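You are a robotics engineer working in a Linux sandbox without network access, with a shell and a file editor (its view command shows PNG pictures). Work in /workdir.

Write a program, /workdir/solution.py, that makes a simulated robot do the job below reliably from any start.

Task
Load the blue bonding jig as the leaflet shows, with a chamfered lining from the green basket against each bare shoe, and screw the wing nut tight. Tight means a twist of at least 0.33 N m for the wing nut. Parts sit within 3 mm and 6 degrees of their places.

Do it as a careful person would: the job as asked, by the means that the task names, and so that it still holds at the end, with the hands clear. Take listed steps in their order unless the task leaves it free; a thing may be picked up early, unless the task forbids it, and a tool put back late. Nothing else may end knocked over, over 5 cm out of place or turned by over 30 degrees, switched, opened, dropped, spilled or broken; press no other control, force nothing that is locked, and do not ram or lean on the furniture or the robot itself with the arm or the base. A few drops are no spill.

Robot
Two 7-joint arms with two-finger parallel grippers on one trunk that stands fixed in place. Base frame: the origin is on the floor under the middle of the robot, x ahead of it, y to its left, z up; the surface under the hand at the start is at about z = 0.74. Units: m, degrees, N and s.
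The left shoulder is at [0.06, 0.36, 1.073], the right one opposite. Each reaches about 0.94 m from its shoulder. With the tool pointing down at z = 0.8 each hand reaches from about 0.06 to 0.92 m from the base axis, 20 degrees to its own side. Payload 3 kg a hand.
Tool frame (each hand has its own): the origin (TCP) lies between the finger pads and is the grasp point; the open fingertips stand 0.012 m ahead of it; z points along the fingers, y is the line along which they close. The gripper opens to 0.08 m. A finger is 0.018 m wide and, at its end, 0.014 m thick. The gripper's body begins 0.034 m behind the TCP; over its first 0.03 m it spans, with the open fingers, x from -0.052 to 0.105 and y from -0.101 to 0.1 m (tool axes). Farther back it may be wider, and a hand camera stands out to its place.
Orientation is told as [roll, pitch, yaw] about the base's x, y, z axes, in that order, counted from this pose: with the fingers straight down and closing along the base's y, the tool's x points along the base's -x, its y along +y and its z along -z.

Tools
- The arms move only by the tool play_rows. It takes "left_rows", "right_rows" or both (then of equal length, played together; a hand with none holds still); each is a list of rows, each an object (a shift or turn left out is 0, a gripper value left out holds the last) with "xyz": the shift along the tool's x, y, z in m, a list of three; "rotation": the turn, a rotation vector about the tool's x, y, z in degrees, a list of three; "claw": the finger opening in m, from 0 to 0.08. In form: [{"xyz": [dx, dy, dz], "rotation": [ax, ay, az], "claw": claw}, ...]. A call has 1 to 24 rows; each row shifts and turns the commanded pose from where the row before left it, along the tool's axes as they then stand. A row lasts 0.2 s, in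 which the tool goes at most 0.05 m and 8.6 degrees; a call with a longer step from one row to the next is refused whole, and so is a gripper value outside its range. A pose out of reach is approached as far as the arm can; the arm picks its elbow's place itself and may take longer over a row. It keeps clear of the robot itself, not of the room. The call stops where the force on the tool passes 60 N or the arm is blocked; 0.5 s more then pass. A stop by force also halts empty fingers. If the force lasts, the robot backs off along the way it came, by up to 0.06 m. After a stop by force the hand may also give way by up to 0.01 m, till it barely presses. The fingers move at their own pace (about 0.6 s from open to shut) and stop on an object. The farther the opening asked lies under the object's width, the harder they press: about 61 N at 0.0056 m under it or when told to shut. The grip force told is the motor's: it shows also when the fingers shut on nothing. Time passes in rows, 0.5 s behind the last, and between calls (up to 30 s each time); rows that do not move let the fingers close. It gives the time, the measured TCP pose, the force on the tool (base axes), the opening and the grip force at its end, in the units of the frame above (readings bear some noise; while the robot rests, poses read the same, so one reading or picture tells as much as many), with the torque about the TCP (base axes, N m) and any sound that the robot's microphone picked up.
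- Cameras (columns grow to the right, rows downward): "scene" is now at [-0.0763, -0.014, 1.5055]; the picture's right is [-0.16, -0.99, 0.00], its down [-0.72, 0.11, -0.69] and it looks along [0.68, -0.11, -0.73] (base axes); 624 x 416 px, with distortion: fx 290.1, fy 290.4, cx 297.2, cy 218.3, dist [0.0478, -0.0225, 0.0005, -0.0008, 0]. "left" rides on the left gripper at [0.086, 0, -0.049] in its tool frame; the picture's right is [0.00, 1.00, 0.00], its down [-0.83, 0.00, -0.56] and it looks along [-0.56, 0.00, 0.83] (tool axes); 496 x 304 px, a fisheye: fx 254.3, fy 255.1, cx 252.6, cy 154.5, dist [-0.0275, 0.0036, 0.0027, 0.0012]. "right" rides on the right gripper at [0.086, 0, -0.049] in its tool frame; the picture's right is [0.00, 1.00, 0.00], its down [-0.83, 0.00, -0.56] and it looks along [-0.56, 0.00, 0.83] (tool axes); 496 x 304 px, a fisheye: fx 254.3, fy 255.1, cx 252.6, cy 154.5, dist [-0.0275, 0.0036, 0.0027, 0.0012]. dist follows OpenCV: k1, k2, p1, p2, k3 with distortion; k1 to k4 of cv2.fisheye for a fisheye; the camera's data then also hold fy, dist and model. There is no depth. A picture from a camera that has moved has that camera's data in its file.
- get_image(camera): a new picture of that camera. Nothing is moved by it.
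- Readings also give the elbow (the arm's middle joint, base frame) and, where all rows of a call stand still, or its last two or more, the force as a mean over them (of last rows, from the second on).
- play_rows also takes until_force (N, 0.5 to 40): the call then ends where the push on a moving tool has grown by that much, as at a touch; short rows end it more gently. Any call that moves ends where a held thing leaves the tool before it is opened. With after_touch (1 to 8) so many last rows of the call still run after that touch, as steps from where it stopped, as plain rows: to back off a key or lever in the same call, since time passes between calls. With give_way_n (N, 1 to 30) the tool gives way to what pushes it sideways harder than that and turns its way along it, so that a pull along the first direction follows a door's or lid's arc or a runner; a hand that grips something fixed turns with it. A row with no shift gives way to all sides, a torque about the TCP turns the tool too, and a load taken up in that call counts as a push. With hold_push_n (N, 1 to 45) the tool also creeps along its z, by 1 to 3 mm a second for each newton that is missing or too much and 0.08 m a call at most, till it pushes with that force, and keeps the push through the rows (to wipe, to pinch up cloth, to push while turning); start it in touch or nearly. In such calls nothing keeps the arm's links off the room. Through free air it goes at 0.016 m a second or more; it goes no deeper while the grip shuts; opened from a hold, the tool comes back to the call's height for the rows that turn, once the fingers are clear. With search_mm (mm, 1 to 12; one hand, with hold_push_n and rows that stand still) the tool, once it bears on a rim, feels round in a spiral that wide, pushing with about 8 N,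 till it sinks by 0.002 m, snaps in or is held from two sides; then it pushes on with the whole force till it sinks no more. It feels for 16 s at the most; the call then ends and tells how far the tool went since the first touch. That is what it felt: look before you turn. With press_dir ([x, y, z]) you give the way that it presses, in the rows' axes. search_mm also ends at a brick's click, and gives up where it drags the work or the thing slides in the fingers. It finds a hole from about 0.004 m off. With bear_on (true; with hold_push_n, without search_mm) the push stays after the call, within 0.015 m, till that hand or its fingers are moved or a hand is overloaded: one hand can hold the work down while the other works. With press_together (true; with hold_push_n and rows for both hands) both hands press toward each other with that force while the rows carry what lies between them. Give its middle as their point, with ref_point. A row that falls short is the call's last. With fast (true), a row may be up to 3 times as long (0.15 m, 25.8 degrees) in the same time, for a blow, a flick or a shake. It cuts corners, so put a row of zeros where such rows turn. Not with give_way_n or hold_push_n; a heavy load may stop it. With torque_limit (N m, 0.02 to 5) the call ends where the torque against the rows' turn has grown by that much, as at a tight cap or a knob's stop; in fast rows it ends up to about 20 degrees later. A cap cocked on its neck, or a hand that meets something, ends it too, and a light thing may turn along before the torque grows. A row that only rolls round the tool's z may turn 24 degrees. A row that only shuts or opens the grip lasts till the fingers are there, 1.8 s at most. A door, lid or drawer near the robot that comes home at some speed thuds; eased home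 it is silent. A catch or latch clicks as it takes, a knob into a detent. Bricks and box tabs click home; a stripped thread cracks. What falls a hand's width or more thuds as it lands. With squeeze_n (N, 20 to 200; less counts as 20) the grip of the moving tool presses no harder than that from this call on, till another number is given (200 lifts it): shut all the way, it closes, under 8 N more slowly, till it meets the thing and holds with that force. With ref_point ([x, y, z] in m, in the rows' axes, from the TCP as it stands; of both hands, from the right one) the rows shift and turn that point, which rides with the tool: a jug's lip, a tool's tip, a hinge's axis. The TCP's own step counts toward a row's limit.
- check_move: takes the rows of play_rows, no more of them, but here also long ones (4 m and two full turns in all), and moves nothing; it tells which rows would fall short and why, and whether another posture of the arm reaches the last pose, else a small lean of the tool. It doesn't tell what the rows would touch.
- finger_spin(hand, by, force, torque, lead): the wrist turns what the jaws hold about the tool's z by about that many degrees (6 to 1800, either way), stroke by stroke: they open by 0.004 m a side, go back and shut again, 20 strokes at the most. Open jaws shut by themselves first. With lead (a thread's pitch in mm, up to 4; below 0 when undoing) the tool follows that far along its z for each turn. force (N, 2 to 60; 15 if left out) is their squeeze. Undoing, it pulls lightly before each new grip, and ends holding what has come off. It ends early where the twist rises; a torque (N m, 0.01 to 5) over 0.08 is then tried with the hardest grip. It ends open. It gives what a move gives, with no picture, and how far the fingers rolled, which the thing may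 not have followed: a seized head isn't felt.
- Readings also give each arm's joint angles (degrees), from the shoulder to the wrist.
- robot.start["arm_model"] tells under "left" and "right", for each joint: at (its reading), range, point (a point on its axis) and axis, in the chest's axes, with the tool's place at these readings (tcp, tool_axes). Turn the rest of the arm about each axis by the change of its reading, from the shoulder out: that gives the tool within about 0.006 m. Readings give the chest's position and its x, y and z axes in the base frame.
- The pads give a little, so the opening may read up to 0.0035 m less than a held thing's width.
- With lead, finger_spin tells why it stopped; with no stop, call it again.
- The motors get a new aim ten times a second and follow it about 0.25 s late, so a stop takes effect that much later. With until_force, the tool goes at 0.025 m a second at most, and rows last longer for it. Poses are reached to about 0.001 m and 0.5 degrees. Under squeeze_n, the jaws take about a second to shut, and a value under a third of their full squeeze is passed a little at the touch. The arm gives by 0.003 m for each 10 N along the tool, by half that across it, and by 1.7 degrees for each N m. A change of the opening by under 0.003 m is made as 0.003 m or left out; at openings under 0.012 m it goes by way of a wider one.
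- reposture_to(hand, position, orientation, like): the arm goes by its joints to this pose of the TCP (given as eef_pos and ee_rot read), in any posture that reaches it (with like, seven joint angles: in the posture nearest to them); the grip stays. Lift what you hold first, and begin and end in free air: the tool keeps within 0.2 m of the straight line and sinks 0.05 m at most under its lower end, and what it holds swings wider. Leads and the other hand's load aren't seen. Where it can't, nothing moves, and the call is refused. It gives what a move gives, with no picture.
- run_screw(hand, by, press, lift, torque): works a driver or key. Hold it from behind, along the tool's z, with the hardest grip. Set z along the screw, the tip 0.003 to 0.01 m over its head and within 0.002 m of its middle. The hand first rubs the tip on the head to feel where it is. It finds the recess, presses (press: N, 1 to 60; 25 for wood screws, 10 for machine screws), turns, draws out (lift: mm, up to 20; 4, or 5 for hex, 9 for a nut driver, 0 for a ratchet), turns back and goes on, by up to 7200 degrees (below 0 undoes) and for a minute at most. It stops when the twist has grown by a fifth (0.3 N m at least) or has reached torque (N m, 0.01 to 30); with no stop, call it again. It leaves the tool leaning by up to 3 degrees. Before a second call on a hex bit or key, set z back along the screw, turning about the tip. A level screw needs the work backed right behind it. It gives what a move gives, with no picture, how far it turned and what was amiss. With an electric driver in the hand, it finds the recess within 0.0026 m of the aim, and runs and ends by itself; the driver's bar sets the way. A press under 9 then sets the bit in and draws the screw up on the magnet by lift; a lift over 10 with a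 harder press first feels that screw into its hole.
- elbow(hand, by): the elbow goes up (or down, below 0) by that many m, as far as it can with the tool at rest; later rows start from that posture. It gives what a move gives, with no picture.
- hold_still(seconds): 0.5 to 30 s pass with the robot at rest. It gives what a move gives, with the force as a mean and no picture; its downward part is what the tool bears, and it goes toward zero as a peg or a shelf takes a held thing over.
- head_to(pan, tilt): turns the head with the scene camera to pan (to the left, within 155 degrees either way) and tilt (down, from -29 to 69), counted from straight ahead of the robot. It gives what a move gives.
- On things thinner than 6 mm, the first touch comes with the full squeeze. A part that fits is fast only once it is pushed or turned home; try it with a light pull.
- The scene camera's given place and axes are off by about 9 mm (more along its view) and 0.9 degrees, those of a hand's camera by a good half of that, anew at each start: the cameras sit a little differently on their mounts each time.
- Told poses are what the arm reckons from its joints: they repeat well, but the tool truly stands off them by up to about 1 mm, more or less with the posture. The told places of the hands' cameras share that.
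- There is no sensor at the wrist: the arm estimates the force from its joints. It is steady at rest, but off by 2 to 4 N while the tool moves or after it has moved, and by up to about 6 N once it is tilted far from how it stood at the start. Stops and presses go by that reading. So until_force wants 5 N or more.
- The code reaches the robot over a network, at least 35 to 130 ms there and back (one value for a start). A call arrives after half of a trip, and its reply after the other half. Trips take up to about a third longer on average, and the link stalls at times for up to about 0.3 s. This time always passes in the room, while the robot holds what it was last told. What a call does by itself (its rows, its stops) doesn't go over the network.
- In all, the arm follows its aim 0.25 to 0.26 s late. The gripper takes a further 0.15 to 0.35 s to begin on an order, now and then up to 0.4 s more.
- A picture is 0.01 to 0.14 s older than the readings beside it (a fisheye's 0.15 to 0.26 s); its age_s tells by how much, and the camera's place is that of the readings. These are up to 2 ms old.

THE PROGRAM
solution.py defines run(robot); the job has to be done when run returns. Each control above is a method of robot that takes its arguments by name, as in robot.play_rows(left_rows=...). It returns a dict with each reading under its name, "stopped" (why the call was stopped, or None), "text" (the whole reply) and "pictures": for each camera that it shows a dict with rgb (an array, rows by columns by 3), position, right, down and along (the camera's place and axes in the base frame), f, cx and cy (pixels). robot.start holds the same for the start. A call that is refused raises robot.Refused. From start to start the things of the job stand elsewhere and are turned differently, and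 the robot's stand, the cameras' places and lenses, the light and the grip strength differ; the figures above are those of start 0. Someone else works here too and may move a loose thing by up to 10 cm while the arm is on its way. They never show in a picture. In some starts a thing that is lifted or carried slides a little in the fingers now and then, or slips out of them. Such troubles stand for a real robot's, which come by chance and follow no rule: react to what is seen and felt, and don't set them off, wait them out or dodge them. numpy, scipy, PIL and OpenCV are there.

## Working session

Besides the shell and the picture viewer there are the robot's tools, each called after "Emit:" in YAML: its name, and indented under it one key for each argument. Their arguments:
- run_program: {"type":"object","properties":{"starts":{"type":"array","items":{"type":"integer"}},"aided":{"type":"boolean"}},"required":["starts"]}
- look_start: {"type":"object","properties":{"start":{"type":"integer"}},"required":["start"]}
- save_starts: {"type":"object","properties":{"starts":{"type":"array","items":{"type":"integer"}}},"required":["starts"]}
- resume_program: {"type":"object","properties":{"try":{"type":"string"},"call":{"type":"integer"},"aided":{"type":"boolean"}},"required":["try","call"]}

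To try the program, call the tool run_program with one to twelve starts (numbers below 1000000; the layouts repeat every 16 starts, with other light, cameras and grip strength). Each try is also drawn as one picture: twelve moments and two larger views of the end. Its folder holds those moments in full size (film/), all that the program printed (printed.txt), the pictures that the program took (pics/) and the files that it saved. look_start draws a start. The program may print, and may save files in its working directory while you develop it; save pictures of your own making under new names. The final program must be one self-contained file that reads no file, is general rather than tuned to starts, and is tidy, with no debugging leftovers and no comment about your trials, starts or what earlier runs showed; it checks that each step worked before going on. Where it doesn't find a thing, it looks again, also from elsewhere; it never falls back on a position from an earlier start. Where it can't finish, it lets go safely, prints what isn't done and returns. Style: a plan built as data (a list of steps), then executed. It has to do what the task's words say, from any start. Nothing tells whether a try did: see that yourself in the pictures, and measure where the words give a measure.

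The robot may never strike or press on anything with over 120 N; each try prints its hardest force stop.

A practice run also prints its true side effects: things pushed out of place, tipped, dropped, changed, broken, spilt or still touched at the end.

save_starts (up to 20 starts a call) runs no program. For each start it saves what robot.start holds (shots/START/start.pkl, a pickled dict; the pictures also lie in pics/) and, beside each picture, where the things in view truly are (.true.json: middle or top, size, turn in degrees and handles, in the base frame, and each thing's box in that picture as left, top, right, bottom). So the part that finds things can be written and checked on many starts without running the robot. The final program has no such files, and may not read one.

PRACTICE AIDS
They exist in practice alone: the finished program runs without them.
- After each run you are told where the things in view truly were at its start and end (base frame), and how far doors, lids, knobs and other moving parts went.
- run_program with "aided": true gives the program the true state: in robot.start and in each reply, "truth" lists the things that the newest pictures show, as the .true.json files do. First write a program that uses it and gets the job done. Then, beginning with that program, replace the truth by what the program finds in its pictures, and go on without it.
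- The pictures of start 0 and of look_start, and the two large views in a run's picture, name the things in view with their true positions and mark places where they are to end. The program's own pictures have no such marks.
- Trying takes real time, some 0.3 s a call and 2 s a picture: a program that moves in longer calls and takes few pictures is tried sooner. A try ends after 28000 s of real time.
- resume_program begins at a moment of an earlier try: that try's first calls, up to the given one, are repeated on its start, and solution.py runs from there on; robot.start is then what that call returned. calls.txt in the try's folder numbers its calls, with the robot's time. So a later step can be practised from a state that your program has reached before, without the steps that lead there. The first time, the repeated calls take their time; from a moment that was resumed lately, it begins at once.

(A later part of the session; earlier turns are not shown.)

```bash
cd /workdir; cat dev/p7_bench.py
```

```text
# ---------------------------------------------------------------- what is known of the bench

TABLE_GUESS, BASKET_HEIGHT, SHOVE, LEEWAY = 0.74, 76.0, 30.0, 44.0
SURE, GOOD, FAIR = 1.45, 1.17, 0.92
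BASKET_CORE, RIM_INSIDE, RIM_OUTSIDE = (0.045, 0.04), (0.137, 0.090), (0.149, 0.102)
BASKET_WALLS = MM * np.vstack(
    [np.c_[wall, np.full(len(wall), z)] for z in (10, 25, 40, 55, 66, 76)
     for wall in [np.vstack(rounded(116 + z * 0.32, 70 + z * 0.3, 25))[::7]]]
    + [np.c_[rim, np.full(len(rim), z)] for z in (66, 76) for rim in [np.vstack(rounded(147, 100, 28))[::7]]])


def level(pose):
    return shift(*pose[:3, 3]) @ turn(z=heading(pose))


def misfit(kind, pose, wanted):
    """How far a part is from a pose: the distance of its middle (mm) and the angle (degrees) that matters."""
    off = inv(wanted) @ pose
    angle = np.hypot(lean(off), wrap(heading(off), kind.period) if kind.period else 0)
    return np.linalg.norm(carry(off, kind.shape.middle) - kind.shape.middle) / MM, angle


def likeliest(views, part, others, freedom):
    """Of a part's fitted pose and those that it is easily mistaken for, the one that the views bear out best."""
    def support(pose):
        return np.mean([Match(v, v.pose, part.kind.shape, pose, [*others, *v.fingers], 2.0).support() for v in views])

    poses = [(support(part.pose), part.pose)]
    if poses[0][0] > 0.4:
        for rival in sorted((part.pose @ change for change in part.kind.lookalikes), key=support)[-3:]:
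            rival = refine_in_all(views, part.kind.shape, rival, others, freedom, (2, 1.5))[0]
            poses.append((support(rival) - 0.02, rival))
    return max(poses, key=lambda pose: pose[0])


@dataclass(eq=False)
class Push:
    """A stroke of the fingertips that shifts a thing."""
    cost: float
    place: tuple                # where their lowest point meets it
    by: np.ndarray
    drags: bool = False         # they press on it from above, rather than against its side

    def is_like(self, other):
        return np.linalg.norm(np.r_[self.place, self.by] - np.r_[other.place, other.by]) < 6 * MM


class Bench:
    """The jig, the table, the parts on both, and the other things that the hands must keep off."""

    def __init__(self):
        self.jig, self.table, self.basket, self.rest = None, TABLE_GUESS, None, None
        self.boards, self.loose, self.placed = [], [], []
        self.ground = []            # places that are known to be on the table
        self.tilted = []            # the poses other than upright at which the part in work has been set down
        self.astray = None          # a part that has left its known place, where it was last seen or felt
        self.homes = {}             # where the basket and the washer's rest stood before anything was pushed

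    # ------------------------------------------------------------ room

    def set_jig(self, pose):
        self.jig, self.table = level(pose), pose[2, 3] - (PLATE_THICK + 0.4) * MM

    def from_stud(self, points):
        return np.linalg.norm(points[..., :2] - self.jig[:2, 3], axis=-1)

    def bodies(self, without=None):
        """What may hide a thing from a camera."""
        return [(JIG, self.jig)] + [part.body for part in self.placed + self.loose if part is not without]

    def clouds(self, without=None, margin=0.0):
        """What a hand must keep off, each with its margin; the jig with its load comes last."""
        clouds = [(board, 12.0) for board in self.boards]
        if self.basket not in (None, without):
            clouds.append((carry(self.basket.pose, BASKET_WALLS), 4.0))
        if self.rest is not None:
            clouds.append((carry(self.rest, REST.cloud), 0.7))
        clouds += [(p.cloud, 1.5) for p in self.loose if p is not without]
        work = [carry(self.jig, JIG.cloud)] + [p.cloud for p in self.placed if p is not without]
        return [(points, max(least, margin)) for points, least in clouds + [(np.vstack(work), 0.7)]]

    def solids(self, without=None):
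        return np.vstack([points for points, _ in self.clouds(without)])

    def floor(self, point):
        """The height of the table or, within the basket, of its bottom."""
        return self.table + BASKET_FLOOR * MM * self.in_basket(point)

    def table_cost(self, tool, boxes):
        """What it costs to have the hand this low; infinite where it comes too close to the table."""
        body = (lowest(tool, BODY_BOXES) - self.table) / MM
        return 0.1 * max(45 - body, 0) if body > 8 and lowest(tool, boxes) > self.floor(tool[:3, 3]) + MM else np.inf

    def in_basket(self, points, half=(0.122, 0.076)):
        return np.all(np.abs(carry(inv(self.basket.pose), points)[..., :2]) < half, -1)

    def screened(self, points, eye):
        """The share of the points that the basket's wall hides from an eye."""
        heights, rim = points[..., 2:], self.table + BASKET_HEIGHT * MM
        at_rim = points + (eye - points) * np.clip((rim - heights) / (eye[2] - heights), 0, 1)
        return np.mean(np.where(self.in_basket(points), ~self.in_basket(at_rim, RIM_INSIDE),
                                self.in_basket(at_rim, RIM_OUTSIDE)))

    def behind_boards(self, point):
        """Whether a point lies at a leaflet's foot or beyond its line, as seen from the jig before it."""
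        for start, *_, end in (board[board[:, 2] < self.table + MM] for board in self.boards):
            back = np.cross(UP, end - start) / np.linalg.norm(end - start)
            if self.from_stud((start + end) / 2) < 0.6 and (self.jig[:3, 3] - start) @ back < -0.15:
                if (point - start) @ back > -0.02:
                    return True
        return False

    def spots_round(self, place):
        """Spots on the table to look at, those nearest to a place first."""
        spots = np.r_[place[:2], self.table] + grid(450, 450, 0, step=150)
        spots = sorted(spots, key=lambda spot: np.linalg.norm(spot - place) + 0.1 * self.from_stud(spot))
        return [spot for spot in spots if self.from_stud(spot) < 0.55 and not self.behind_boards(spot)]

    def free_seats(self, kind, seats):
        """The seats that hold no part of this kind yet, those next to the basket first."""
        taken = [part.pose for part in self.placed if part.kind is kind]
        seats = [seat for seat in self.jig @ seats if all(misfit(kind, pose, seat)[0] > 15 for pose in taken)]
        return sorted(seats, key=lambda seat: np.linalg.norm(carry(seat, kind.shape.middle) - self.basket.middle))

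    def free_places(self, part):
        """Lists of poses at which a part could be set down, well inside the table and clear of other things."""
        kind = part.kind
        hollows = [carry(self.basket.pose, grid(100, 60, 0, step=20)), *(ring.middle for ring in self.known(RINGS))]
        taken = cKDTree(np.vstack([self.solids(without=part), *hollows])[:, :2])
        ground = np.vstack([*self.ground, carry(self.jig, JIG.points), carry(self.basket.pose, BASKET_WALLS)])
        hull = cv2.convexHull(ground[:, :2].astype(np.float32))
        spots = np.r_[self.jig[:2, 3], self.table] + grid(240, 240, 0, step=15)
        inland = np.array([cv2.pointPolygonTest(hull, tuple(spot[:2]), True) for spot in spots])
        room = taken.query(spots[:, :2])[0] - np.linalg.norm(kind.shape.points - kind.shape.middle, axis=1).max()
        merit = np.minimum(room, 0.06) + 0.6 * np.minimum(inland, 0.05) - 0.2 * self.from_stud(spots)
        merit[(room < 0.008) | (inland < -0.01) | (self.from_stud(spots) > 0.24)] = -np.inf
        best = []
        while len(best) < 3 and np.isfinite(merit.max()):
            best.append(spots[merit.argmax()])
            merit[np.linalg.norm(spots - best[-1], axis=1) < 0.09] = -np.inf
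        for tilt, spot in itertools.product([UPRIGHT, *kind.tilts], best):
            poses = [shift(*spot) @ kind.lying(turned) for turned in kind.headings(tilt, 30)]
            yield [pose for pose in poses if abs(pose[0, 2]) < 0.6
                   and not any(np.allclose(pose[:3, :3], used[:3, :3]) for used in self.tilted)]

    def stays_home(self, shape, pose, by):
        """Whether the basket or the washer's rest would still be close to its place after a shift."""
        return np.linalg.norm(pose[:3, 3] + by - self.homes.setdefault(shape, pose[:3, 3])) < LEEWAY * MM

    def ways_out(self, part):
        """The pushes that give a part more room."""
        others, cloud, middle = cKDTree(self.solids()), part.cloud, part.middle
        inland = self.basket.pose if self.in_basket(middle) else self.jig
        bearers = [(shape, pose) for shape, pose in (self.basket.body, (REST, self.rest))
                   if pose is inland or (pose is not None and np.linalg.norm(middle - pose[:3, 3]) < 0.04)]
        nearest = lambda point: cloud[np.linalg.norm((cloud - point)[:, :2], axis=1).argmin()]
        tops = [nearest(middle), nearest(0.35 * middle + 0.65 * nearest(inland[:3, 3]))]
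        arched = part.kind is LININGS and part.pose[2, 0] > 0.7
        for angle in heading(inland) + np.arange(0, 360, 30):
            by = turn(z=angle)[:3, 0] * SHOVE * MM
            room = [others.query(cloud + 2 * MM * UP + share * by)[0].min() / MM for share in np.linspace(0, 1, 5)]
            inward = (inland[:3, 3] - middle) @ by / np.linalg.norm(inland[:3, 3] - middle) / MM
            toward_wall = self.in_basket(middle) and inward < SHOVE / 3 and not self.in_basket(middle + by, BASKET_CORE)
            if (min(room) < min(room[0], 3) - 1 or toward_wall
                    or not all(self.stays_home(*bearer, 0.75 * by) for bearer in bearers)):
                continue
            cost = 0.4 * max(45 - room[-1], 0) + 0.25 * (SHOVE - inward)
            ahead, aside, _ = carry(turn(z=-angle), cloud - middle).T / MM
            rear = middle + ahead[abs(aside) < 6].min() / SHOVE * by
            if not (arched and abs(part.pose[:3, 1] @ by) > 0.7 * SHOVE * MM):      # the fingers would ride up its back
                yield Push(cost, (*rear[:2], cloud[:, 2].min() + 1.8 * MM), by)
                yield Push(cost + 4, (*rear[:2], cloud[abs(aside) < 6, 2].max() - 4 * MM), by)
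            for top in tops:
                if part.kind is not NUTS and not self.in_basket(np.array([top, top - 2.4 * by])).all():
                    yield Push(cost + 12, (*top[:2], cloud[:, 2].max() + 2 * MM), by, drags=True)

    def basket_ways(self, part):
        """The push that takes the basket away from a part beside it or else back to its place, if it meets nothing."""
        basket, others = self.basket.pose, self.solids(without=self.basket)
        if self.in_basket(part.middle):
            by = carry(inv(basket), self.homes.get(BASKET, basket[:3, 3]))
            by[abs(by) < max(*abs(by), 0.018)] = 0
        else:
            beside = self.in_basket(part.middle, np.add(RIM_OUTSIDE, 0.11))
            by = np.array([0, beside * np.copysign(LEEWAY - 4, -carry(inv(basket), part.middle)[1]), 0]) * MM
        place = carry(basket, (*-np.sign(by[:2]) * np.add(RIM_OUTSIDE, 0.021), (BASKET_HEIGHT - 12) * MM))
        by = basket[:3, :3] @ by
        room = cKDTree(others[~self.in_basket(others)]).query(carry(basket, BASKET_WALLS) + by)[0].min()
        if by.any() and room > 0.008 and self.stays_home(BASKET, basket, by):
            yield Push(0.0, place, by)

    def ways_home(self, lining):
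        """The push, just over the shoes, that brings the raised end of a lining down from a rib."""
        side = np.sign(lining.pose[2, 1])
        end = level(lining.pose) @ turn(z=34.6 * side) @ shift(x=52 * MM)
        yield Push(0.0, (*end[:2, 3], self.jig[2, 3] + (SHOE_HEIGHT + 2) * MM), -20 * MM * side * end[:3, 1])

    # ------------------------------------------------------------ parts that lie about

    def known(self, kind):
        if kind is BASKETS:
            return [self.basket] if self.basket.quality else []
        return [part for part in self.loose if part.kind is kind]

    def lose(self, part):
        self.loose.remove(part)
        self.astray = replace(part)

    def can_lie(self, part):
        """Whether a part touches the table or another thing, without being sunk into the table or the loaded jig."""
        cloud, cells = part.cloud, carry(part.pose, part.kind.shape.cells)
        over_table = cloud[:, 2].min() - self.table
        share = lambda points, shape, pose: np.mean(shape.holds(carry(inv(pose), points)))
        if (over_table < -5 * MM or share(cloud + 4 * MM * UP, JIG, self.jig) > 0.04
                or sum(share(cells, *other.body) for other in self.placed) > 0.2):
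            return False
        return over_table < 6 * MM or cKDTree(self.solids()).query(cloud)[0].min() < 6 * MM

    def judge(self, view, part, match, others):
        """The quality of a part's fit, which is 0 if too little shows or its hue is wrong."""
        kind = part.kind
        thing, ground = colours(view, *part.body, others)
        standing_out = np.dot(kind.tint, thing - ground)
        too_pale = kind.hues != GREY and standing_out < 0.25 * any(kind.tint)
        if match.count < 0.35 * len(kind.shape.points) or not has_hue(thing, kind.hues) or too_pale:
            return 0.0
        outline = best_shift([view], kind.shape, [part.pose], np.zeros((1, 3)), others)[0]
        return match.support() + outline + 0.5 * np.clip(standing_out, 0, 1)

    def fit(self, views, guess, others, reaches):
        """Fit a part in some views and judge it."""
        pose, matches = refine_in_all(views, *guess.body, others, guess.freedom, reaches)
        if guess.kind.lookalikes:
            pose = likeliest(views, replace(guess, pose=pose), others, guess.freedom)[1]
            matches = refine_in_all(views, guess.kind.shape, pose, others, guess.freedom, ())[1]
        part = replace(guess, pose=pose)
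        qualities = [self.judge(view, part, match, others) for view, match in zip(views, matches)]
        part.quality = np.mean(sorted(qualities)[-2:])
        return part

    def examine(self, view, guess, span, others):
        """Fit a part within span (mm) of a guess."""
        turns = (0, -6, 6, -12, 12) if guess.kind.period and guess.kind is not BASKETS else (0,)
        pose = best_shift([view], guess.kind.shape, [about(guess.middle, turn(z=a)) @ guess.pose for a in turns],
                          grid(span, span, 0, step=span / 8), others)[1]
        return self.fit([view], replace(guess, pose=pose), others, (3, 2, 1.5))

    def notice(self, view, kind):
        """Add the parts of this kind that a view shows standing on the table or in the basket."""
        centre = view.pose[:3, 3] + view.pose[:3, 2] * (self.table - view.pose[2, 3]) / view.pose[2, 2]
        area = Map(centre, 0.27, 0.004 if kind is BASKETS else 0.0015)
        yaws = np.arange(0, kind.period, {LININGS: 7.5, SHOES: 7.5, BASKETS: 3}.get(kind, 15)) if kind.period else [0]
        for floor in kind.floors:
            for pose in scan(view, area, kind.shape, kind.tint, self.table + floor * MM, yaws,
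                             {LININGS: 7, SHOES: 5, BASKETS: 1}.get(kind, 3)):
                guess = Part(kind, pose)
                if kind is LININGS and not self.in_basket(guess.middle):
                    continue
                part = self.examine(view, guess, 12, [])
                if part.quality > GOOD and np.linalg.norm(part.middle - view.pose[:3, 3]) < 0.42:
                    rest = self.rest_in([view], part.middle, 4, [part.body]) if kind is WASHERS and floor else None
                    part.quality += 0.3 * (rest is not None)
                    self.add(part)
                    if rest is not None and part in self.loose:
                        self.rest = rest
                        return

    def notice_fallen(self, views, spot):
        """Add the part that has gone astray if the views show it near a spot, whichever way up and whatever on."""
        kind, others, found = self.astray.kind, self.bodies(), []
        space, quality = Space(views, spot, others, kind.hues), lambda part: part.quality

        def try_at(pose):
            part = self.fit(views, Part(kind, pose, tumbled=True), others, (4, 3, 2, 1.5))
            if all(np.linalg.norm(part.middle - p.middle) > 0.012 for p in self.placed + self.loose if p.kind is kind):
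                found.append(part)

        for leanings in ([UPRIGHT], *([turn(*polar(angle, way)) for way in range(0, 360, 60)] for angle in (18, 38))):
            first = len(found)
            for tilt in (UPRIGHT, *kind.rests):
                poses = [kind.lying(turned) for leaning in leanings for turned in kind.headings(leaning @ tilt, 10)]
                count = 4 if len(poses) == 1 else 1
                places = [place for pose in poses for place in space.best_places(kind.shape, pose, count)]
                for _, pose in sorted(places, key=lambda place: -place[0])[:4]:
                    try_at(pose)
            for part in sorted(found[first:], key=quality)[-2:]:
                if 0.5 < part.quality < SURE:
                    try_at(best_turn(views, *part.body, (12, 8, 8, 5, 5, 3), grid(3, 3, 3, step=1.5), others))
            part = max(filter(self.can_lie, found), key=quality, default=None)
            print("DBG fallen", *(f"{p.quality:.2f} {(p.middle / MM).round()} {lean(p.pose):.0f}{'' if self.can_lie(p) else '!'};" for p in sorted(found, key=lambda p: -p.quality)[:3]))
            if part and part.quality > SURE:
                break
        if part and part.quality > GOOD:
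            self.add(self.settled(part))

    def settled(self, part):
        """A part that is seen on the bare floor, at just the tilt that it must have there; any other as it is."""
        kind, floor = part.kind, self.floor(part.middle)
        for rest, pose in itertools.product((UPRIGHT, *kind.rests), kind.spun(part.pose)):
            up = pose[:3, :3] @ rest[2, :3]
            if up[2] > np.cos(np.radians(4.5)) and part.cloud[:, 2].min() < floor + 1.2 * MM:
                turned = turn(*np.degrees(np.cross(up, UP))) @ pose
                return Part(kind, shift(*part.middle[:2], floor) @ kind.lying(turned), part.quality)
        return part

    def add(self, part):
        """Keep a sighting, unless a better one or the loaded jig has its place."""
        if part.kind is BASKETS:
            self.basket = part
            return
        rivals = [other for other in self.loose
                  if max(other.overlap(part), part.overlap(other)) > (0.5 if part.tumbled or other.tumbled else 0.2)]
        rank = lambda p: p.quality + 0.45 * (p.kind is CONES)        # the cone's top looks like the washer
        on_plate = np.abs(carry(inv(self.jig), part.middle)[:2]).max() < PLATE * MM
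        if (all(rank(other) < rank(part) for other in rivals) and (part.tumbled or not on_plate)
                and not self.behind_boards(part.middle)):
            self.loose = [other for other in self.loose if other not in rivals] + [part]
            self.ground.append(part.middle)
            if self.astray and self.astray.kind is part.kind and all(other.kind is not part.kind for other in rivals):
                self.astray = None

    def measure_basket(self, views):
        pose = self.basket.pose
        pose = best_shift(views, BASKET, [pose], grid(80, 6, 0, step=2) @ pose[:3, :3].T)[1]
        basket = self.fit(views, Part(BASKETS, pose), [], (3, 2, 1.5))
        print("DBG basket", len(views), round(basket.quality, 2), basket.middle[:2] / MM, heading(basket.pose), as_six(inv(self.basket.pose) @ basket.pose))
        if basket.quality > GOOD:
            self.basket = basket

    def rest_in(self, views, place, span, others, otherwise=None):
        """The pose of the washer's rest, if the views show it within span (mm) of a place."""
        poses = [shift(*place[:2], self.table) @ turn(z=yaw) for yaw in range(0, 180, 6)]
        pose = best_shift(views, REST, poses, grid(span, span, 0, step=2), others, blur=1.5)[1]
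        pose, matches = refine_in_all(views, REST, pose, others, [2, 2, 0.4, 0.01, 0.01, 3], (3, 2, 1.5))
        return pose if np.mean([match.support() for match in matches]) > 0.52 else otherwise

    def look_again(self, view, part):
        """Bring a part's pose up to date; returns whether it is still there."""
        kind = part.kind
        seen = self.examine(view, part, 10, self.bodies(without=part))
        print("DBG again", kind.name, round(seen.quality, 2), as_six(inv(part.pose) @ seen.pose))
        if seen.quality < FAIR:
            self.lose(part)
            return False
        part.pose, part.quality = seen.pose, seen.quality
        if kind is WASHERS and part.middle[2] > self.table + 10 * MM:
            self.rest = self.rest_in([view], part.middle, 4, [part.body], self.rest)
        for other in self.loose:
            if other is not part and np.linalg.norm(other.middle - part.middle) < 0.05:
                seen = self.examine(view, other, 6, self.bodies(without=other))
                other.pose = seen.pose if seen.quality > GOOD else other.pose
        return True

    def look_closely(self, view, part):
        """Fit a part once more, just before the grip; returns whether it is still there, as far as can be seen."""
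        if self.screened(part.cloud, view.pose[:3, 3]) > 0.25:
            return True
        others, freedom = self.bodies(without=part), np.minimum(part.freedom, 1)
        pose, match = refine(view, *part.body, others, freedom, (7, 5, 3, 2, 1.5))
        print("DBG close", round(match.support(), 2), match.count, as_six(inv(part.pose) @ pose))
        if match.support() > 0.5:
            part.pose = pose
        return match.support() > 0.4

    # ------------------------------------------------------------ parts in the hand and on the jig

    def jig_in(self, view, others):
        """The jig as this view has it, which takes up the arm's error at this pose."""
        others = [part.body for part in self.placed + self.loose] + others
        pose, match = refine(view, JIG, self.jig, others, [1.0, 1.0, 0.5, 0.15, 0.15, 0.3], (4, 3, 2, 1.5))
        return pose if match.count > 150 and match.support() > 0.45 else self.jig

    def held_in(self, view, kind, grip):
        """The pose in the tool of a part that may have slid or turned in its grip; None if it is not seen there."""
        shape, tool, others = kind.shape, view.tool, self.bodies()
        pad, gripped = tool @ shift(z=8 * MM), tool @ inv(grip.pose)
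        slid = lambda x, pose: pad @ nudge(x) @ inv(pad) @ pose

        def fitted(start, doubt):
            x, (match,) = fit_edges(lambda x: [(view, view.pose, shape, slid(x, start), others + view.fingers)],
                                    [0.7, 0.4, 0.7, 1.5, 2.0, 1.5], (4, 3, 2, 1.5))
            sideways = as_six(inv(pad) @ slid(x, start) @ inv(gripped) @ pad)[0]
            print("DBG held", round(match.support(), 2), match.count, as_six(inv(pad) @ slid(x, start) @ inv(gripped) @ pad))
            return match.support() - doubt * (1 + abs(sideways)), slid(x, start)

        overhang = carry(inv(grip.pose), shape.middle)[1]
        sags = np.sign(overhang) * np.arange(0, 19, 2) if abs(overhang) > 0.03 else [0]
        fits = [fitted(gripped, 0)]
        for twist in (0, 4, -4, 8, -8):
            poses = [slid([0, 0, 0, sag, swing, twist], gripped)
                     for sag in sags for swing in (0, -3, 3, -6, 6, -10, 10, -18, 18)]
            pose = best_shift([view], shape, poses, (grid(2, 1, 4) + 3 * MM * UP) @ tool[:3, :3].T, others)[1]
            fits.append(fitted(pose, 0.05))
            if max(support for support, _ in fits) > 0.76:
                break
            pose = best_turn([view], shape, pose, (4, 3, 2, 1), grid(1, 1, 1) @ tool[:3, :3].T, others)
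            fits.append(fitted(pose, 0.05))
        support, pose = max(fits, key=lambda fit: fit[0])
        if kind is LININGS:
            fits = [likeliest([view], Part(kind, start), others, np.ones(6)) for start in (fits[0][1], pose)]
            support, pose = max([(support + 0.05, pose), *fits], key=lambda fit: fit[0])
        return inv(tool) @ pose if support > 0.4 else None

    def seated_in(self, views, kind, seat):
        """The part near a seat as some views show it, and how far it is from that seat; the last view is a new one."""
        others, view = self.bodies(), views[-1]
        if kind is NUTS:
            poses = [seat @ turn(z=angle) for angle in range(0, 180, 4)]
            turned = best_shift([view], NUT, poses, grid(2, 2, 2), others, blur=1.5)[1]
            seat = seat @ turn(z=heading(inv(seat) @ turned))
        view.pose = self.jig @ inv(level(self.jig_in(view, [(kind.shape, seat)]))) @ view.pose
        perched = [best_shift(views, kind.shape, [seat @ perch], grid(4, 4, 6) + 5 * MM * UP, others)[1]
                   for perch in (UPRIGHT, *kind.perches)]
        fits, freedom = [], [1.5, 1.5, 1.5, 2, 2, 2 if kind.period else 0.01]
        for start in (seat, *perched):
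            pose, matches = refine_in_all(views, kind.shape, start, others, freedom, (4, 3, 2, 1.5))
            fits.append(Part(kind, pose, np.mean([match.support() for match in matches]), tumbled=True))
        part = max(fits, key=lambda fit: fit.quality + 0.03 * (fit is fits[0]))
        return part, misfit(kind, part.pose, seat)
```

```bash
cd /workdir; sed -n 1,340p dev/p8_job.py
```

```text
# ---------------------------------------------------------------- doing the job

HOVER, ATTEMPTS, WOUND_BACK = 55.0, 14, 140.0
LOOSE_PARTS_HEIGHT, CLUTTER_HEIGHT = 0.029, 0.048
FEELERS = MM * np.array([(0, 0), (0, 0), (1.4, 0), (-1.4, 0), (0, 1.4), (0, -1.4)])


@dataclass
class Way:
    """How a part gets to a seat: grasp is the tool's pose at the grip, held the part's pose in the tool."""
    hand: Hand
    grip: Grip
    part: Part
    grasp: np.ndarray
    held: np.ndarray
    seat: np.ndarray


class Job:
    def __init__(self, robot):
        self.robot, self.bench = robot, Bench()
        self.hands = [Hand(robot, "right"), Hand(robot, "left")]
        self.active, self.scene = None, None
        self.way, self.holding = None, False
        self.failures = []          # ways that ended in trouble
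        self.pushes = []            # pushes that have been made
        self.troubles = Trouble, robot.Refused, ValueError, IndexError      # the last two: a fit with nothing to go by

    # ------------------------------------------------------------ getting about

    def travel(self, hand, goal, load=None, opening=None):
        """Rise, cross at the least height that clears everything, and come down on the goal."""
        bench, start, boxes = self.bench, hand.aim, hand_boxes(max(hand.opening, opening or 0), 0)
        if load is not None:
            boxes = np.concatenate([boxes, [[load.min(0), load.max(0)]]])
        clouds = bench.clouds(margin=7.0)

        def clear(pose):
            unseen = LOOSE_PARTS_HEIGHT if bench.from_stud(pose[:3, 3]) < 0.26 else CLUTTER_HEIGHT
            return (np.isfinite(hand.strain(pose, 12)) and lowest(pose, boxes) > bench.table + unseen
                    and lowest(pose, BODY_BOXES) > bench.table + CLUTTER_HEIGHT
                    and np.isfinite(crowding(pose, boxes, clouds)))

        bearing = hand.bearing((start[:3, 3] + goal[:3, 3]) / 2)
        detours = [[]] + [[tool_pose((*(hand.shoulder[:2] + polar(away, bearing)), 0), yaw_of(like))]
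                          for away in (0.55, 0.42) for like in (start, goal)]
        heights = bench.table + np.arange(0.06 if load is None else 0.044, 0.33, 0.009)
        for detour, height in itertools.product(detours, heights):
            stops = [at_least(pose, height) for pose in (start, *detour, goal)]
            if all(map(clear, stops)) and all(clear(p) for a, b in zip(stops, stops[1:]) for p in hand.path(a, b, 15)):
                hand.move(*stops, goal, stride=STRIDE if load is None else LOADED_STRIDE, opening=opening)
                return
        raise Trouble(f"the {hand.side} hand has no clear way")

    def unwind(self, hand):
        """Bring an arm that has wound itself up back to its first posture, high over the table."""
        if hand.wound_up():
            with suppress(Trouble):
                hand.move(at_least(hand.aim, self.bench.table + 0.27), stride=LOADED_STRIDE)
            hand.reposture()
            print("DBG unwound", hand.joints)

    def reluctance(self, hand):
        """What it costs to change to a hand; much, if its camera could not be calibrated."""
        return 2 * (hand is not self.active) + (not hand.calibrated) * (1.5 + 20 * hand.calibrations)

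    def use(self, hand):
        """Make this the hand at work: the other one goes aside, and this one's camera is calibrated."""
        if self.active:
            self.unwind(self.active)
        if self.active not in (None, hand):
            self.travel(self.active, self.active.park)
        self.active = hand
        if not hand.calibrated:
            self.calibrate(hand)

    def viewpoint(self, hand, target, distance, yaw, pitch):
        """The cost and the pose of the best look at a target, near this heading (from the arm's) and pitch."""
        bench, boxes, clouds = self.bench, hand_boxes(OPEN), self.bench.clouds(margin=15.0)

        def hindrance(pose):
            if lowest(pose, boxes) < bench.table + 0.088:
                return np.inf
            return crowding(pose, boxes, clouds) + 3 * bench.screened(target, (pose @ hand.camera)[:3, 3])

        poses = [(0.03 * abs(y) + 0.1 * abs(p) + hand.strain(pose), pose)
                 for y in (0, 25, -25, 50, -50) for p in (0, -10, -20, -30, -40) if pitch + p > -26
                 for pose in [hand.looking_at(target, distance, hand.bearing(target) + yaw + y, pitch + p)]]
        return cheapest(poses, hindrance)

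    # ------------------------------------------------------------ finding things

    def get_bearings(self):
        """Put both arms aside and find the jig, the basket and the leaflets with the head's camera."""
        for hand in self.hands:
            hand.move(hand.park, opening=OPEN)
        pan, tilt = self.robot.start["head pan, tilt"]
        for turned in (0, 30, -30, 60, -60):
            if turned:
                self.robot.head_to(pan=pan + turned, tilt=tilt)
            self.scene = View(self.robot.get_image(camera="scene")["pictures"]["scene"])
            jig = find_blue_plate(self.scene, Map((0.6, 0), 0.7, 0.003), TABLE_GUESS + PLATE_THICK * MM)
            if jig is not None:
                self.bench.set_jig(jig)
                self.map_room()
                return
        raise Trouble("the blue jig was not found")

    def map_room(self):
        """Place the basket and the leaflets by the head's picture, shifted so that its jig falls on the known one."""
        bench, jig = self.bench, self.bench.jig[:3, 3]
        shown = find_blue_plate(self.scene, Map(jig, 0.2, 0.003), jig[2])
        if shown is not None:
            self.scene.pose = shift(*(jig - shown[:3, 3])) @ self.scene.pose
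        beyond = np.linalg.norm(jig[:2] - self.scene.pose[:2, 3])
        bench.boards = find_boards(self.scene, Map(jig, 0.8, 0.003), bench.table, beyond)
        guess, = scan(self.scene, Map(jig, 0.5, 0.004), BASKET, BASKETS.tint, bench.table, np.arange(0, 180, 3), 1)
        bench.basket = Part(BASKETS, guess)

    def calibrate(self, hand):
        """Look at the jig from several sides to learn where it is and how the hand's camera truly sits."""
        bench, first = self.bench, not any(h.calibrated for h in self.hands)
        views, spotted, guess = [], [], bench.jig
        hand.calibrations += 1
        for distance, yaw, pitch in ((0.21, 0, 25), (0.17, -75, 22), (0.17, 0, -15), (0.17, 75, 22), (0.17, 60, -5),
                                     (0.19, -45, 0), (0.24, 30, 15), (0.24, -30, 15)):
            pose = self.viewpoint(hand, guess[:3, 3] + 0.01 * UP, distance, yaw, pitch)[1]
            if pose is None or len(views) == 5:
                continue
            self.travel(hand, pose, opening=OPEN)
            view = hand.look()
            unsure = first and not views
            if unsure:
                plate = find_blue_plate(view, Map(guess[:3, 3], 0.16, 0.002), guess[2, 3])
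                guess = guess if plate is None else plate
            others = [(p.kind.shape, p.pose) for p in bench.placed]
            support, jig = spot_jig(view, guess, others, (0, 90, 180, 270) if unsure else (0,))
            if support > 0.6:
                views, spotted, guess = views + [view], spotted + [jig], level(jig)
        if len(views) < 3:
            raise Trouble(f"the {hand.side} camera does not make out the jig")
        hand.mount, jig = calibrate(views, spotted)
        hand.calibrated = True
        print("DBG calibrated", hand.side, len(views), as_six(hand.mount), as_six(jig))
        if first:
            bench.set_jig(jig)
            self.map_room()

    def find_basket(self):
        """Find the basket, and measure it from two more sides, since one view may cut off its ends."""
        bench = self.bench
        bench.basket.quality = 0.0
        self.survey({BASKETS: 1}, bench.basket.middle)
        if views := [view for yaw in (50, -50) if (view := self.look_at(bench.basket.middle, 0.25, yaw, 18))]:
            bench.measure_basket(views)

    def take_stock(self):
        self.use(self.hands[0])
        self.find_basket()
        self.survey({SHOES: 3, RINGS: 1, CONES: 1, WASHERS: 1, NUTS: 1})

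    def look_at(self, spot, distance, yaw, pitch):
        """A view of a spot by the hand that has it easier, or None if neither gets there."""
        looks = [(cost + 2 * self.reluctance(hand), hand, pose) for hand in self.hands
                 for cost, pose in [self.viewpoint(hand, spot, distance, yaw, pitch)] if pose is not None]
        if looks:
            _, hand, pose = min(looks, key=lambda look: look[0])
            self.use(hand)
            with suppress(Trouble):
                self.travel(hand, pose, opening=OPEN)
                return hand.look()
        return None

    def survey(self, wanted, near=None):
        """Look over the table, outward from a place, till as many of each kind are known as wanted."""
        bench = self.bench
        missing = lambda: [kind for kind, count in wanted.items() if len(bench.known(kind)) < count]
        away = bench.jig[:3, 3] - bench.basket.middle
        spots = bench.spots_round(bench.jig[:3, 3] + 0.13 * away / np.linalg.norm(away) if near is None else near)
        for yaw, distance in ((0, 0.27), (60, 0.22), (-60, 0.22)):
            views = []
            for spot in spots[:40 if yaw == 0 else 9]:
                if not missing():
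                    return
                if not any(v.shows_well(spot) for v in views) and (view := self.look_at(spot, distance, yaw, 22)):
                    views.append(view)
                    for kind in missing():
                        bench.notice(view, kind)
                    print("DBG survey", spot, [(p.kind.name, round(p.quality, 2)) for p in bench.loose])
            if missing() and yaw == 0:      # a doubtful sighting may stand in the missing part's place
                bench.loose = [part for part in bench.loose if part.quality > SURE]

    def search(self):
        """Look for the part that has gone astray: round its last place from three sides, then all over the table."""
        bench, lost = self.bench, self.bench.astray
        if lost.kind is LININGS:
            self.find_basket()
        for spot in bench.spots_round(lost.middle)[:9]:
            views = [view for yaw in (-50, 0, 50) if (view := self.look_at(spot, 0.22, yaw, 22 - abs(yaw) / 3))]
            if len(views) > 1:
                if lost.kind is WASHERS and bench.rest is not None:
                    bench.rest = bench.rest_in(views, bench.rest[:3, 3], 40, bench.bodies(), bench.rest)
                bench.notice_fallen(views, spot)
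            for view in views:
                if bench.astray:
                    bench.notice(view, lost.kind)
            if not bench.astray:
                return
        self.survey({lost.kind: len(bench.known(lost.kind)) + 1}, lost.middle)
        bench.astray = None

    def find(self, kind):
        """The parts of a kind to choose from; one that lies on the jig goes first."""
        bench = self.bench
        if not bench.astray and not bench.known(kind):
            self.survey({kind: 1}, bench.basket.middle if kind is LININGS else None)
            if not bench.known(kind):
                bench.astray = Part(kind, bench.basket.pose if kind is LININGS else bench.jig)
        if bench.astray:
            self.search()
        if not bench.known(kind):
            raise Hopeless(f"no {kind.name} was found")
        return [part for part in bench.known(kind) if bench.from_stud(part.cloud).min() < 0.065] or bench.known(kind)

    # ------------------------------------------------------------ choosing a way

    def grasp_cost(self, hand, grip, part, grasp):
        boxes = hand_boxes(grip.opening, grip.width)
        cost = self.bench.table_cost(grasp, boxes) + 0.1 * hand.strain(raised(grasp, HOVER), 8)
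        if not np.isfinite(cost) or gap(grasp, BODY_BOXES, part.cloud) < 4:
            return np.inf
        way_in = (gap(raised(grasp, by), hand_boxes(grip.opening), part.cloud) for by in (0, 6, 12))
        if lean(part.pose) > 10 and min(way_in) < 0.5:
            return np.inf
        cost += 8 * min(self.bench.screened(part.cloud[::20], (raised(grasp, 12) @ hand.camera)[:3, 3]), 0.6)
        for failed in self.failures:
            cost += 3 * (failed.hand is hand) * np.exp(-np.sum((as_six(inv(failed.grasp) @ grasp) / 25) ** 2))
        clouds = self.bench.clouds(without=part)
        return cost + crowding(grasp, boxes, clouds) + 2 * max(2.5 - gap(grasp, boxes, clouds[-1][0]), 0)

    def release(self, grip, part, tool):
        """The cost of letting a part go with the tool at this pose, and how far (mm) above it that has to be."""
        bench, fall, boxes = self.bench, part.kind.fall, hand_boxes(grip.loose, grip.width)
        if not np.isfinite(bench.table_cost(raised(tool, fall), boxes)):
            return np.inf, fall
        clouds = bench.clouds(without=part)
        cost = lambda by, clouds: bench.table_cost(raised(tool, by), boxes) + crowding(raised(tool, by), boxes, clouds)
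        free = lambda by: np.isfinite(cost(by, clouds))
        low, high = 0.0, 0.0 if free(0) else fall
        if not free(high):
            return np.inf, fall
        while high - low > 0.6:
            low, high = (low, (low + high) / 2) if free((low + high) / 2) else ((low + high) / 2, high)
        return 0.12 * high + cost(high, clouds[:-1]), high

    def best_seat(self, hand, grip, part, seats, twist):
        """The cost of putting a held part on the easiest seat, and that seat; the wrist is now at this twist."""
        twist, weight = (WOUND_BACK, 0.05) if part.kind is NUTS else (twist, 0.003)
        ends = [(hand.strain(seat @ grip.pose), seat) for place in seats for seat in part.kind.spun(place)]
        ends = [(cost + weight * abs(hand.twist(seat @ grip.pose) - twist), seat)
                for cost, seat in ends if np.isfinite(cost)]
        return cheapest(ends, lambda seat: self.release(grip, part, seat @ grip.pose)[0])

    def chooser(self, grips, parts):
        """A function that gives the easiest way to bring one of the parts to one of some seats, or None."""
        @cache
        def best_grasp(hand, grip):
            costs, motions = grip.slack
            grasps = [(hand.strain(grasp) + cost, (part, grasp))
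                      for part in parts for pose in part.kind.spun(part.pose) @ grip.pose if pose[2, 2] < 0
                      for cost, grasp in zip(costs, pose @ motions)]
            return cheapest(grasps, lambda item: self.grasp_cost(hand, grip, *item))

        def choose(seats):
            ways = {}

            def effort(option):
                hand, grip = option
                if all((seat @ grip.pose)[2, 2] >= 0 for seat in seats):
                    return np.inf
                taking, taken = best_grasp(hand, grip)
                if taken is None:
                    return np.inf
                putting, seat = self.best_seat(hand, grip, taken[0], seats, hand.twist(taken[1]))
                ways[option] = Way(hand, grip, *taken, inv(grip.pose), seat)
                return taking + putting

            options = [(self.reluctance(hand) + grip.cost, (hand, grip)) for hand in self.hands for grip in grips]
            option = cheapest(options, effort)[1]
            print("DBG choose", option[0].side, as_six(option[1].pose @ shift(z=0.012))[:3], option[1].opening, "lean", *(round(lean(p)) for p in (ways[option].part.pose, ways[option].seat, ways[option].grasp @ DOWN, ways[option].seat @ option[1].pose @ DOWN))) if option and parts[0].quality else 0
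            return ways.get(option)

        return choose

    def way_for(self, parts, seats):
        """A way to a seat on the jig or else to a better place on the table, and which it is; None if there is none."""
        kind = parts[0].kind
        choose = self.chooser(kind.grips, [part for part in parts if lean(part.pose) < 10])
        if way := (kind is LININGS and choose(seats[:1])) or choose(seats):
            return way, True
        for part in sorted(parts, key=lambda part: lean(part.pose)):
            choose = self.chooser([*kind.grips, *kind.other_grips], [part])
            for places in self.bench.free_places(part):
                while way := choose(places):
                    if lean(way.seat) > 1 or self.chooser(kind.grips, [Part(kind, way.seat)])(seats):
                        return way, False
                    places = [place for place in places if misfit(kind, place, way.seat)[1] > 1]
        return None

    # ------------------------------------------------------------ pushing

    def stroke(self, thing, push, turned, clouds):
        """The cost of a push with the tool turned this way, and the hand with its poses and openings along it.

        While one finger drags a part over the basket's bottom, the other stays at the wall and holds the basket back.
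        """
        bench, length, found = self.bench, np.linalg.norm(push.by) / MM, (np.inf, None)
        corner = -np.sign(turned[2, :3].round(2)) * FINGER_BOXES[0, 1] * MM
        start, way = shift(*push.place) @ turned @ shift(*-corner), push.by / length
        pries, gone = push.drags and bench.in_basket(thing.middle), np.linspace(0, length + 4, 10)
        if pries and abs(start[:3, 0] @ way) > 0.1 * MM:
            return found
        while not push.drags and gap(start, hand_boxes(0), thing.cloud) < 2.5:
            start = shift(*-3 * way) @ start
        hand = min(self.hands, key=lambda hand: self.reluctance(hand) + hand.strain(start))
        for first in range(0, 45 if pries else 1, 4):
            cost, openings = self.reluctance(hand), first + pries * gone
            poses = [shift(*by * way) @ start @ shift(y=-np.copysign(opening / 2 * MM, start[:3, 1] @ way))
                     for by, opening in zip(gone, openings)]
            for i, by in itertools.product((0, 9, 4), (-4 * push.drags, 25)):
                pose, boxes = raised(poses[i], by), hand_boxes(openings[i])
                cost += (hand.strain(pose) + bench.table_cost(pose, boxes) + crowding(pose, boxes, clouds)) / 6
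                if np.isinf(cost):
                    return found
            found = cost, (hand, poses, openings)
        return found

    def shove(self, thing, pushes, outlook=lambda *by: 0):
```

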